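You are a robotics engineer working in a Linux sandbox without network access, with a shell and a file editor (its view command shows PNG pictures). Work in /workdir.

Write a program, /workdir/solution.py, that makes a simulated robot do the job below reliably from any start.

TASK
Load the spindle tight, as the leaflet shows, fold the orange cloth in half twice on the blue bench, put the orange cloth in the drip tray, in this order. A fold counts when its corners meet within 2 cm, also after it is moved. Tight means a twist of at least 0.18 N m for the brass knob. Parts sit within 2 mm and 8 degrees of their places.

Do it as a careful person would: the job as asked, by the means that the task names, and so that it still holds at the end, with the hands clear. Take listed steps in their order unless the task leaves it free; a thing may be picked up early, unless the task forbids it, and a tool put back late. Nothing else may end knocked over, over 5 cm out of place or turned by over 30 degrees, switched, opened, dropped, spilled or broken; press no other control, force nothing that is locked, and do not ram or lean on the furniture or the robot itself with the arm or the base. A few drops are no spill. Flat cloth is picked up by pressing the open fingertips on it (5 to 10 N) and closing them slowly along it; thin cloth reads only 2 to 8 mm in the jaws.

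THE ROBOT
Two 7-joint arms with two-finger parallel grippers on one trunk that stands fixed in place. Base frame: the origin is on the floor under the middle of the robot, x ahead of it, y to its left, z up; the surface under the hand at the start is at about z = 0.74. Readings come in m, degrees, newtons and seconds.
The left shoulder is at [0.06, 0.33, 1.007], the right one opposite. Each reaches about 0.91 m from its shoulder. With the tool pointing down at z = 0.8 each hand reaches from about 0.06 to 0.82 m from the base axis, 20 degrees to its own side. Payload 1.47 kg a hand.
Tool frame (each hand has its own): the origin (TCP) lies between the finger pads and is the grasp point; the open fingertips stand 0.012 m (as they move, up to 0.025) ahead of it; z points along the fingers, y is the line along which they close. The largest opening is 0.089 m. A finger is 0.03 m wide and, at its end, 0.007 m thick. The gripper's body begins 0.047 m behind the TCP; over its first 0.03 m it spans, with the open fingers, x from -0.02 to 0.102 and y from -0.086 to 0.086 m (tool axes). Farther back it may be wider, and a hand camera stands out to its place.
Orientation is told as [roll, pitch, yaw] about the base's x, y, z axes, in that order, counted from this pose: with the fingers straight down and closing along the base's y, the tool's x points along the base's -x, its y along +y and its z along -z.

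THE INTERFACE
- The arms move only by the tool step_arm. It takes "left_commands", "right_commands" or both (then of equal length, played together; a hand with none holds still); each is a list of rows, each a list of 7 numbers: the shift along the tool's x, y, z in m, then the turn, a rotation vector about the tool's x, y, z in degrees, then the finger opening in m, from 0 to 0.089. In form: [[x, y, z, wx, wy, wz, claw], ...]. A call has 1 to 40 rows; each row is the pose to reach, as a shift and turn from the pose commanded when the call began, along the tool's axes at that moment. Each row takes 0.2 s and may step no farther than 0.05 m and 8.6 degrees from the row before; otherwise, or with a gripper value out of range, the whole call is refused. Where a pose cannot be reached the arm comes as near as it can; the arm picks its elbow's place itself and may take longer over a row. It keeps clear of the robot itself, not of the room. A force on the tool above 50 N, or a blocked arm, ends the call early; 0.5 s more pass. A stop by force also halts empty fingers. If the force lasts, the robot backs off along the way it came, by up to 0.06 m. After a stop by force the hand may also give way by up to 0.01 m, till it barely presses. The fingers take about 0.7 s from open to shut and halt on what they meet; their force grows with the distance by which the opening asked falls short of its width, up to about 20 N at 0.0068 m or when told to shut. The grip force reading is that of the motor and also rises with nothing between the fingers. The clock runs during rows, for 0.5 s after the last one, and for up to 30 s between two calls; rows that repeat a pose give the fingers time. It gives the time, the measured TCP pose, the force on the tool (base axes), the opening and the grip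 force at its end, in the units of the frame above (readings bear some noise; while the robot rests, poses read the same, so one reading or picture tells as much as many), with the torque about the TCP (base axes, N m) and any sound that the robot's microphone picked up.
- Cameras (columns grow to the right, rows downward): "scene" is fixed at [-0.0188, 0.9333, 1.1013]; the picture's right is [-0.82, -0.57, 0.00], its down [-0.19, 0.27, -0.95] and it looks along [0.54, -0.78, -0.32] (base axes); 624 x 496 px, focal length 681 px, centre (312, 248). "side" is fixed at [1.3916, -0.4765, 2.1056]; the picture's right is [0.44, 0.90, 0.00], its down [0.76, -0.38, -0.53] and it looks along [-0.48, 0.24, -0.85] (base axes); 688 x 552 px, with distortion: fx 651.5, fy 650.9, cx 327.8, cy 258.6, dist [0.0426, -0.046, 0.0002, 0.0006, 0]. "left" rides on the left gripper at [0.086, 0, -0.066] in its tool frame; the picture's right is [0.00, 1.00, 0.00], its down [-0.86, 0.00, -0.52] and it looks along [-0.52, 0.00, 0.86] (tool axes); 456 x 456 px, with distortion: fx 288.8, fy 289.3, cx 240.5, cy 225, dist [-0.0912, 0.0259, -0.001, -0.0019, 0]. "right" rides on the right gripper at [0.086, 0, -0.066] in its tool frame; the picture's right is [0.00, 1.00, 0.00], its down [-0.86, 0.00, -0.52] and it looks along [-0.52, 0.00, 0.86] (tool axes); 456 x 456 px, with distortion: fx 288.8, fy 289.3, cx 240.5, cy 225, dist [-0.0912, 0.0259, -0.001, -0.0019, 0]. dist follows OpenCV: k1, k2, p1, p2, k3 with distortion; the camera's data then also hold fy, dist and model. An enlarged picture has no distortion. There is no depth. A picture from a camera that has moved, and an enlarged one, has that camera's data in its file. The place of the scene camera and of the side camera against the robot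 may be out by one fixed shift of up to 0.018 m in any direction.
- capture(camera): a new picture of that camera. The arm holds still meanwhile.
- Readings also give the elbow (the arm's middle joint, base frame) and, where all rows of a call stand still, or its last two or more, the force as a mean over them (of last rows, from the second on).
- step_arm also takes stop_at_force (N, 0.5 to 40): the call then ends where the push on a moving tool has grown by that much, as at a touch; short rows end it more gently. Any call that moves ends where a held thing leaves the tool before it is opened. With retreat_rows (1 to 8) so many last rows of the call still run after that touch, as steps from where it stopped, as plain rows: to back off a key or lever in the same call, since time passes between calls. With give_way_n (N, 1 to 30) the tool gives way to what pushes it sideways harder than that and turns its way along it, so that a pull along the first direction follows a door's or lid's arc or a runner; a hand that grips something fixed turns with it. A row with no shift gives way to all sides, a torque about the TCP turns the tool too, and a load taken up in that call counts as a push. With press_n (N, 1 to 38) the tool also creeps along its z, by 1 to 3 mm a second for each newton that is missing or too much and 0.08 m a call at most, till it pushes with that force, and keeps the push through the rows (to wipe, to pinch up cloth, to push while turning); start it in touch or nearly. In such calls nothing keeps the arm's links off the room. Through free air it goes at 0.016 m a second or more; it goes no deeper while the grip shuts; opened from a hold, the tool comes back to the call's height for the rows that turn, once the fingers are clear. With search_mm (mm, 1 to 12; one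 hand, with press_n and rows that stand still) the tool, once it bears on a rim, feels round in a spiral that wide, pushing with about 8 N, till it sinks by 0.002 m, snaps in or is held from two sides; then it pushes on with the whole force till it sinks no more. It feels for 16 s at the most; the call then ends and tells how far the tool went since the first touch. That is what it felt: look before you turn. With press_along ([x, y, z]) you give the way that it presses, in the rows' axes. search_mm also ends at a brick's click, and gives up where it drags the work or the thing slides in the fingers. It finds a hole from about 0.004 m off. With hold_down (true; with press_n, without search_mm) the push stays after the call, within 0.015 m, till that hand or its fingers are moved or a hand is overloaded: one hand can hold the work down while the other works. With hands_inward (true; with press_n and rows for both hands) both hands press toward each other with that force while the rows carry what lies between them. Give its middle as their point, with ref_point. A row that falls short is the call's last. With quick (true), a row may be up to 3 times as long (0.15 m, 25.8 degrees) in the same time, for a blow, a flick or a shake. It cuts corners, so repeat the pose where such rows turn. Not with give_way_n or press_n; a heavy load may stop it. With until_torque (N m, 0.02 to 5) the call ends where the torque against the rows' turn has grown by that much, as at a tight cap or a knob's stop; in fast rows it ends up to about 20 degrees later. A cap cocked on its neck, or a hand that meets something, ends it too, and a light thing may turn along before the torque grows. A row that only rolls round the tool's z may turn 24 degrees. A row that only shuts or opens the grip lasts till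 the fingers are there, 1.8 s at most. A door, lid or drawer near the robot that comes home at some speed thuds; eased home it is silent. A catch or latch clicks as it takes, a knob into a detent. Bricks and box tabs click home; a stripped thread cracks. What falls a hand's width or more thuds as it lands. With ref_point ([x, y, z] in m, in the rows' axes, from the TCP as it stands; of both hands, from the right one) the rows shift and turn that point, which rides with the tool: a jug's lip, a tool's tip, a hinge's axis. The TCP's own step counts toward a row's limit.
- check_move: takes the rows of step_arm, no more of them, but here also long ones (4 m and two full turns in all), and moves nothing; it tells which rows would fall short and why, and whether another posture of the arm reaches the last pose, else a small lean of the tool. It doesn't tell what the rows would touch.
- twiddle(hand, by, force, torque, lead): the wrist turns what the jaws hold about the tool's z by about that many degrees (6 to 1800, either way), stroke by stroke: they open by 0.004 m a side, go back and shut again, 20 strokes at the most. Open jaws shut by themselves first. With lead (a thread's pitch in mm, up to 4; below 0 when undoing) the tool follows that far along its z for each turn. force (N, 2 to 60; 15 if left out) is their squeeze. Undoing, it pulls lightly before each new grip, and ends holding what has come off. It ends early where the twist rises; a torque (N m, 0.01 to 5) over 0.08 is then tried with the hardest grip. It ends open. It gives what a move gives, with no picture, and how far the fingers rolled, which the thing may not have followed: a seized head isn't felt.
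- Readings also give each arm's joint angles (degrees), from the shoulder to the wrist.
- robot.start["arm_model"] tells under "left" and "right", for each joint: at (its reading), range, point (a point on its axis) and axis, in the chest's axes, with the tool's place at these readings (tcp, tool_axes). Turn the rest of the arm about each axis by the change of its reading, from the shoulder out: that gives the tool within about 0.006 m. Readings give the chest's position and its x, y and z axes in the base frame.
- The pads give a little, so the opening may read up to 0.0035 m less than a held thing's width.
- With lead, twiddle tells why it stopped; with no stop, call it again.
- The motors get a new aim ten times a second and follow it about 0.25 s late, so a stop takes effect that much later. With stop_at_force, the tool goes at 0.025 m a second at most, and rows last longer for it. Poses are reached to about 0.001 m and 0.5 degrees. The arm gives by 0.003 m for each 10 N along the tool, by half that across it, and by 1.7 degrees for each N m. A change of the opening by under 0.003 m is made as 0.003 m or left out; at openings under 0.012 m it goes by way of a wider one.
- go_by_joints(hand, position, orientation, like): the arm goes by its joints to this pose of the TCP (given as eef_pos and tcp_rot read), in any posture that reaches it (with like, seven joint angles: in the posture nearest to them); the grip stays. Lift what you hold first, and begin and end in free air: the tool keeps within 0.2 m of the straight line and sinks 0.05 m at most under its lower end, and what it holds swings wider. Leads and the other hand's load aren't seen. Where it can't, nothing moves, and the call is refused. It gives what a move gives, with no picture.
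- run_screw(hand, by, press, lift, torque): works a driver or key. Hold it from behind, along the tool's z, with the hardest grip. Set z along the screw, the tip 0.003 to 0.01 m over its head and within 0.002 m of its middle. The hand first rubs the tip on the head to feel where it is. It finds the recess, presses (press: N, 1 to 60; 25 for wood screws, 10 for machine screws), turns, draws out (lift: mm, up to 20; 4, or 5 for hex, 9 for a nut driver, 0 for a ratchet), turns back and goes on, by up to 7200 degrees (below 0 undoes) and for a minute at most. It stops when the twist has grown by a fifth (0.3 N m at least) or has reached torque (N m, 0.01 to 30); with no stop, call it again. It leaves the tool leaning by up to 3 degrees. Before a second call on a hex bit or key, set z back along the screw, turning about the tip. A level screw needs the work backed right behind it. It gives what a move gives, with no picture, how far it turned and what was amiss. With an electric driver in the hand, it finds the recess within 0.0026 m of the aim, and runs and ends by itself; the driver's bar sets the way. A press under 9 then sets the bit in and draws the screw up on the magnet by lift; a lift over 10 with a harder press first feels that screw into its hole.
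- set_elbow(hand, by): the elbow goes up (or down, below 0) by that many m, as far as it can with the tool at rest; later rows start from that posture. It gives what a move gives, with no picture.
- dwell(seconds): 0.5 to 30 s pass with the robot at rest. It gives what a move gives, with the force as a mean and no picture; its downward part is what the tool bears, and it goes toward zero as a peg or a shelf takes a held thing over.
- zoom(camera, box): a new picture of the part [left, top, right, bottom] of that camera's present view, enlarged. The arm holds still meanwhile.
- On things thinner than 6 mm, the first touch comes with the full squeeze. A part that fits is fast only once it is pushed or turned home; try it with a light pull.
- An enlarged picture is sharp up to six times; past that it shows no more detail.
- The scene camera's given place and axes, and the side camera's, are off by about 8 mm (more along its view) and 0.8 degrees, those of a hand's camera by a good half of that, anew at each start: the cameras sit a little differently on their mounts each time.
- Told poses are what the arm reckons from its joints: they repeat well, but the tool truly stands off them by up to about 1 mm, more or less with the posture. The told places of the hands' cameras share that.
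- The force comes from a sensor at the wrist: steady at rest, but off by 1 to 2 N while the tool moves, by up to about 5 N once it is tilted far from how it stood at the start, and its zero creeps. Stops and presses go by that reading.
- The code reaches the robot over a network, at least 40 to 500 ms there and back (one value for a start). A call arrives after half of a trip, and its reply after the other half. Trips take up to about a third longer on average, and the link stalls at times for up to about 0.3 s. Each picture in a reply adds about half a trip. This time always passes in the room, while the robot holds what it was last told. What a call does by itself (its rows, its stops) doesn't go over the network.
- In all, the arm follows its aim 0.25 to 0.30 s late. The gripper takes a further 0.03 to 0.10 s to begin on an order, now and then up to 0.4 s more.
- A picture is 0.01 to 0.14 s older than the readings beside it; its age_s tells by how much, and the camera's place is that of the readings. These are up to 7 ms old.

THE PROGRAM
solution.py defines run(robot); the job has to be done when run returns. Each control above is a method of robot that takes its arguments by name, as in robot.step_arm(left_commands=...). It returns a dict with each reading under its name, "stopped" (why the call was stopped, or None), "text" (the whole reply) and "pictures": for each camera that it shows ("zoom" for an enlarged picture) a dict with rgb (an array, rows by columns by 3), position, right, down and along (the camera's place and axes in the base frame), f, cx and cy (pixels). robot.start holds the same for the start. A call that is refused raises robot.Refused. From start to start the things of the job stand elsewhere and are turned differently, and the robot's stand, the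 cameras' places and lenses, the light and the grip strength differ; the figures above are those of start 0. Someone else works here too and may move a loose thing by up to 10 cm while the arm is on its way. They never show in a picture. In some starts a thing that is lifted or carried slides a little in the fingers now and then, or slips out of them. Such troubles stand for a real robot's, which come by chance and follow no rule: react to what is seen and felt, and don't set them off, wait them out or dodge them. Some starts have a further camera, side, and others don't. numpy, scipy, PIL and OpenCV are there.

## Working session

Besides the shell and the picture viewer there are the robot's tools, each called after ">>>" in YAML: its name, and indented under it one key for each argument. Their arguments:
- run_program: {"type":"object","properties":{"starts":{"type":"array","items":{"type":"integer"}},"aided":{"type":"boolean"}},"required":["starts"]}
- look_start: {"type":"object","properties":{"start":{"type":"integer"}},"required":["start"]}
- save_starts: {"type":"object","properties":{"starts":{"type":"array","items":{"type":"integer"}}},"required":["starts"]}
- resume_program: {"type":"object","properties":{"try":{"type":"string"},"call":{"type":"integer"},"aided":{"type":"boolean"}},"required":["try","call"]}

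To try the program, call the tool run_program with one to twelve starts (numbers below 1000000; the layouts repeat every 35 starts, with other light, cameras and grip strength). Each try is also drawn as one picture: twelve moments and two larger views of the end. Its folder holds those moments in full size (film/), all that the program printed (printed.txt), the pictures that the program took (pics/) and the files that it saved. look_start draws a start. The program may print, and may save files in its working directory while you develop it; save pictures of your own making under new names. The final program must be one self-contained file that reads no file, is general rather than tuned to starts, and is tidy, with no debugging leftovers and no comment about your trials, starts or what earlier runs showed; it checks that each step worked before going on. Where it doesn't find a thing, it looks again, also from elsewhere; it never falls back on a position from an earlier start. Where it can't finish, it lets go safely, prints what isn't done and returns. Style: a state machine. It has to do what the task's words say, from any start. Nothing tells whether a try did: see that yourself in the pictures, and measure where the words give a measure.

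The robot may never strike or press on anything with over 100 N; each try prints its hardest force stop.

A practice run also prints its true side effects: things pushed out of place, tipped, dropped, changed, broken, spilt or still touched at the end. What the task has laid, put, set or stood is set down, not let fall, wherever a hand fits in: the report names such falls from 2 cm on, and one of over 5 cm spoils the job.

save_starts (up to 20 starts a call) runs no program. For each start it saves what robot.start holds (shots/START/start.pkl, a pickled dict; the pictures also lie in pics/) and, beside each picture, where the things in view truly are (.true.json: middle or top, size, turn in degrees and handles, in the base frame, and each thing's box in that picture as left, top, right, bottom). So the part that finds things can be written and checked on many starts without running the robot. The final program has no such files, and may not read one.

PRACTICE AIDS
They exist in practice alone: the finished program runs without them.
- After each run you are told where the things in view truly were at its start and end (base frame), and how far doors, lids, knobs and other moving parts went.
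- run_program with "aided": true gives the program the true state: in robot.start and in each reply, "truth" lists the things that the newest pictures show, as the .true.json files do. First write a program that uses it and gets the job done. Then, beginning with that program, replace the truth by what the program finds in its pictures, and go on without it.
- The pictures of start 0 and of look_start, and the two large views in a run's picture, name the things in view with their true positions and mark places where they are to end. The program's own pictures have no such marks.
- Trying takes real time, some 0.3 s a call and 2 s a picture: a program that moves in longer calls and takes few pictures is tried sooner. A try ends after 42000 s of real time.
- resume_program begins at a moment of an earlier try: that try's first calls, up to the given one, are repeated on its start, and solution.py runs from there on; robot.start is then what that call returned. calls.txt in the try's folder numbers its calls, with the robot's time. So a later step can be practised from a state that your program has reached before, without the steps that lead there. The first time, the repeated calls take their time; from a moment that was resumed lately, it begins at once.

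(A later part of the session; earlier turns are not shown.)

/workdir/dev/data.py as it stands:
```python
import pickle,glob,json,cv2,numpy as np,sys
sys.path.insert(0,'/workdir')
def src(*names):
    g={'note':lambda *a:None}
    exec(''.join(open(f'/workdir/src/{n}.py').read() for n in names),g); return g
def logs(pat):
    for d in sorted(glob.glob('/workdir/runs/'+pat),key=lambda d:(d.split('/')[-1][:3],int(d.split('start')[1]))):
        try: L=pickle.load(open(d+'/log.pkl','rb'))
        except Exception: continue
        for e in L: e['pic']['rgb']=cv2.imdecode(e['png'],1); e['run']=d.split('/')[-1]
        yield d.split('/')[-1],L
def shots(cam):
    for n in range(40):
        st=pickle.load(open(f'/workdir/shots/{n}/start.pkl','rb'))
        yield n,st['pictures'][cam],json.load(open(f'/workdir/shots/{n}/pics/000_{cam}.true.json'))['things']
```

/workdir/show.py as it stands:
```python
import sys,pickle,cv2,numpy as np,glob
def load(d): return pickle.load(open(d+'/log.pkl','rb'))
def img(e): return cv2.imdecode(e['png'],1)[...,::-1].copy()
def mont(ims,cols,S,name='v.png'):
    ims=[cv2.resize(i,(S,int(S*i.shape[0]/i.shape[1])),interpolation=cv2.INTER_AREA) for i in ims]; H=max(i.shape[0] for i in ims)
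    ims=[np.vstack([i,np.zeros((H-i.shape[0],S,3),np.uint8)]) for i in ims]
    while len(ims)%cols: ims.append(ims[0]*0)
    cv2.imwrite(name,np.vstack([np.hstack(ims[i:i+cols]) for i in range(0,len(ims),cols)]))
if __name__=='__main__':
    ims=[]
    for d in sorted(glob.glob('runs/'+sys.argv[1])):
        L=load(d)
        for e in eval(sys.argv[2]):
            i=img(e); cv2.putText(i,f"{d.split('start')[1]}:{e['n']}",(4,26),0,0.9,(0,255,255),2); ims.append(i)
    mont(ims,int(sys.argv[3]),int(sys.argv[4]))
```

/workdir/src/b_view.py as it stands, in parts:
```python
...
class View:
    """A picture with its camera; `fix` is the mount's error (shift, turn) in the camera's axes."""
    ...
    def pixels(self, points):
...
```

```bash
cd /workdir && cat > dev/r4.py <<'E'
from r1 import *
def chroma(rgb):
    L=np.log(cv2.GaussianBlur(rgb.astype(np.float32),(0,0),0.7)+8); return L[...,2]-L[...,0],L[...,1]-L[...,0],L.mean(-1)
for cam in ('left','right'):
  rows=[]
  for n,p,T in shots(cam):
    v=View(p,np.zeros(6)); b,gr,l=chroma(v.rgb); lit=l>np.log(45)
    top=np.percentile(b[lit],90); m=lit&(b>top-0.12); ref=np.array([np.median(x[m]) for x in (b,gr,l)])
    r=[n,m.mean(),*ref]
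    for name in ('orange cloth','brass knob','drip tray'):
        t=[t for t in T if t['name']==name and 'centre' in t]; vals=[np.nan]*3
        if t:
            c=np.array(t[0]['centre'])+[0,0,0.011*(name=='brass knob')]; h={'orange cloth':0.1,'brass knob':0.003,'drip tray':0.07}[name]
            P=c+np.random.uniform(-h,h,(400,3))*[1,1,0]; px=np.round(v.pixels(P)).astype(int); ok=((px>2)&(px<450)).all(1); px=px[ok]; px=px[lit[px[:,1],px[:,0]]]
            if len(px)>50: vals=[np.median(x[px[:,1],px[:,0]]) for x in (b,gr,l)]-ref
        r+=list(vals)
    rows.append(r)
  rows=np.array(rows); print(cam,'frac, ref b g l | cloth | knob | tray'); print(np.nanpercentile(rows[:,1:],[0,5,50,95,100],axis=0))
E
cd dev && python3 r4.py 2>/dev/null; cd ..; python3 show.py '031_start0' 'L[41:]' 5 365
```

```text
left frac, ref b g l | cloth | knob | tray
[[ 0.41  0.2   0.12  4.86 -1.44 -0.74 -0.23 -1.34 -0.41 -0.38   nan   nan   nan]
 [ 0.41  0.24  0.14  4.89 -1.41 -0.73 -0.2  -1.31 -0.4  -0.25   nan   nan   nan]
 [ 0.49  0.32  0.18  5.06 -1.31 -0.65 -0.11 -1.17 -0.32  0.06   nan   nan   nan]
 [ 0.56  0.42  0.23  5.18 -1.2  -0.59 -0.06 -0.33 -0.16  0.58   nan   nan   nan]
 [ 0.63  0.43  0.24  5.24 -1.17 -0.59 -0.03 -0.28 -0.15  0.61   nan   nan   nan]]
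right frac, ref b g l | cloth | knob | tray
[[ 0.32  0.22  0.14  4.82 -1.57 -0.78 -0.3  -1.31 -0.41 -0.42 -0.35 -0.19 -0.08]
 [ 0.33  0.25  0.15  4.91 -1.55 -0.77 -0.28 -1.31 -0.41 -0.37 -0.34 -0.19 -0.06]
 [ 0.39  0.34  0.19  5.03 -1.47 -0.7  -0.18 -1.12 -0.35 -0.12 -0.32 -0.17  0.  ]
 [ 0.45  0.44  0.25  5.14 -1.38 -0.64 -0.13 -0.44 -0.18  0.44 -0.3  -0.17  0.24]
 [ 0.46  0.47  0.27  5.19 -1.34 -0.62 -0.11 -0.35 -0.18  0.44 -0.28 -0.16  0.47]]
```

View /workdir/v.png

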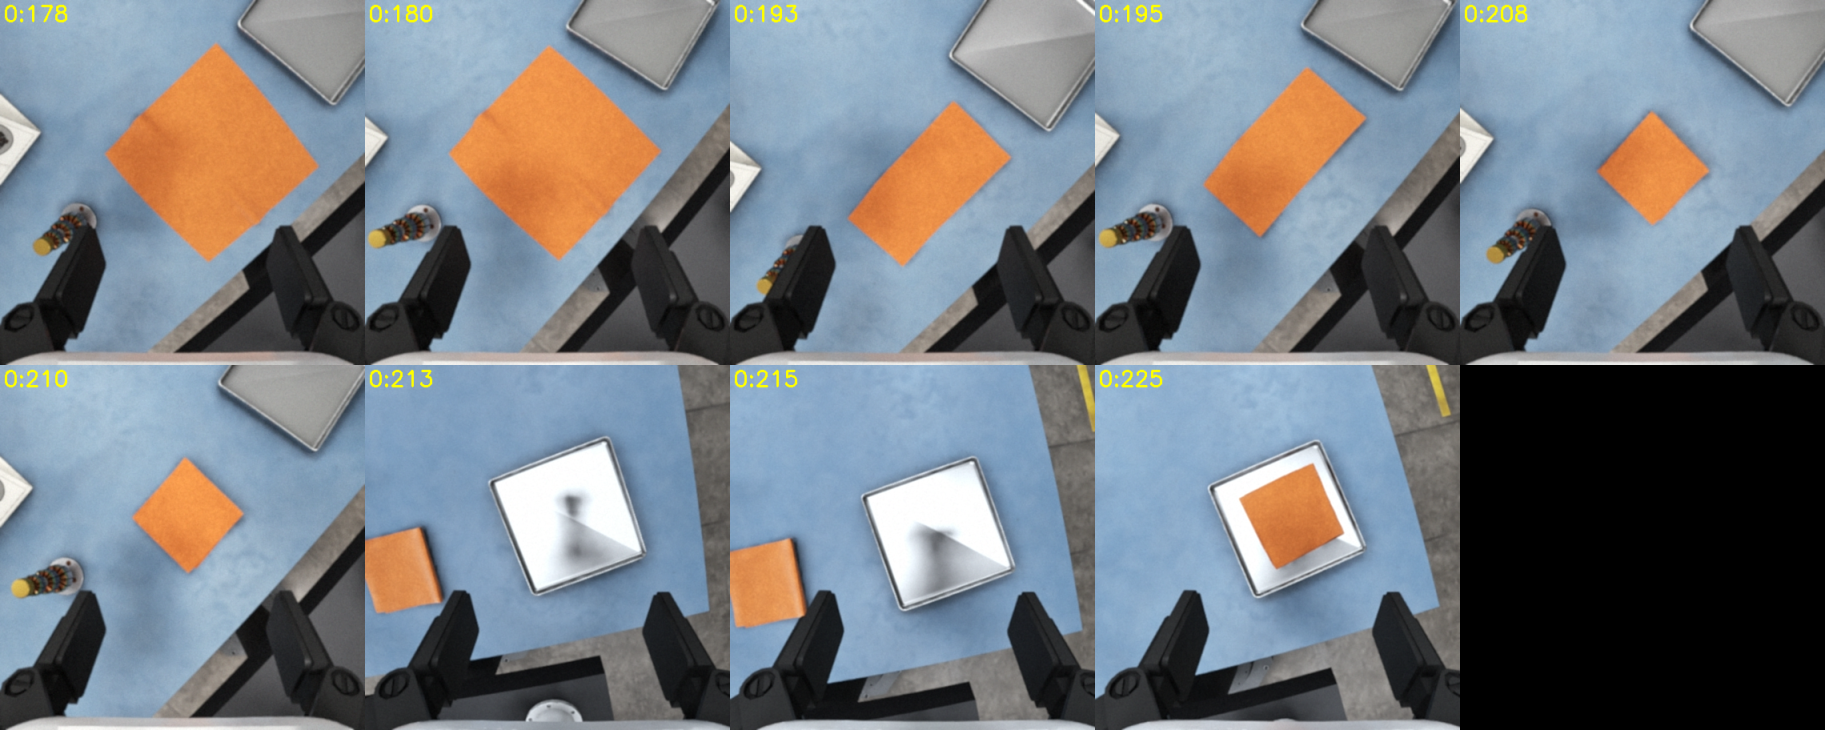

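```bash
cd /workdir/dev && cat > r5.py <<'E'
from r1 import *
def chroma(rgb):
    L=np.log(cv2.GaussianBlur(rgb.astype(np.float32),(0,0),0.7)+8); return L[...,2]-L[...,0],L[...,1]-L[...,0],L.mean(-1)
for name,L in logs('031_start*'):
    rows=[]
    for e in L:
        if e.get('tag')=='held' or e['cam']!='left': continue
        b,gr,l=chroma(e['pic']['rgb']); lit=l>np.log(45)
        top=np.percentile(b[lit],90); m=lit&(b>top-0.12); ref=np.array([np.median(x[m]) for x in (b,gr,l)]); rows.append([m.mean(),*ref,np.percentile(b[lit&(b>ref[0]-0.2)],2)-ref[0]])
    rows=np.array(rows); print(name,rows[0],rows[1],'min',rows.min(0),'max',rows.max(0))
E
python3 r5.py
```

```text
031_start0 [ 0.45  0.29  0.16  5.12 -0.09] [ 0.45  0.29  0.17  5.13 -0.11] min [ 0.45  0.28  0.15  4.81 -0.17] max [ 0.95  0.35  0.2   5.17 -0.05]
031_start1 [ 0.5   0.35  0.2   4.86 -0.07] [ 0.41  0.35  0.2   4.93 -0.1 ] min [ 0.41  0.34  0.19  4.63 -0.14] max [ 0.95  0.39  0.22  4.94 -0.04]
031_start3 [ 0.47  0.32  0.17  5.1  -0.08] [ 0.43  0.34  0.17  5.06 -0.1 ] min [ 0.27  0.31  0.16  4.73 -0.18] max [ 0.95  0.36  0.19  5.2  -0.04]
031_start5 [ 0.39  0.42  0.24  5.13 -0.09] [ 0.4   0.42  0.24  5.13 -0.1 ] min [ 0.39  0.39  0.21  4.81 -0.19] max [ 0.95  0.46  0.26  5.25 -0.04]
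031_start14 [ 0.45  0.33  0.19  5.04 -0.08] [ 0.53  0.33  0.2   5.05 -0.09] min [ 0.39  0.3   0.18  4.77 -0.19] max [ 0.94  0.34  0.2   5.14 -0.04]
031_start25 [ 0.48  0.29  0.18  4.92 -0.07] [ 0.41  0.29  0.18  4.84 -0.08] min [ 0.41  0.27  0.17  4.63 -0.14] max [ 0.95  0.32  0.19  4.98 -0.03]
```

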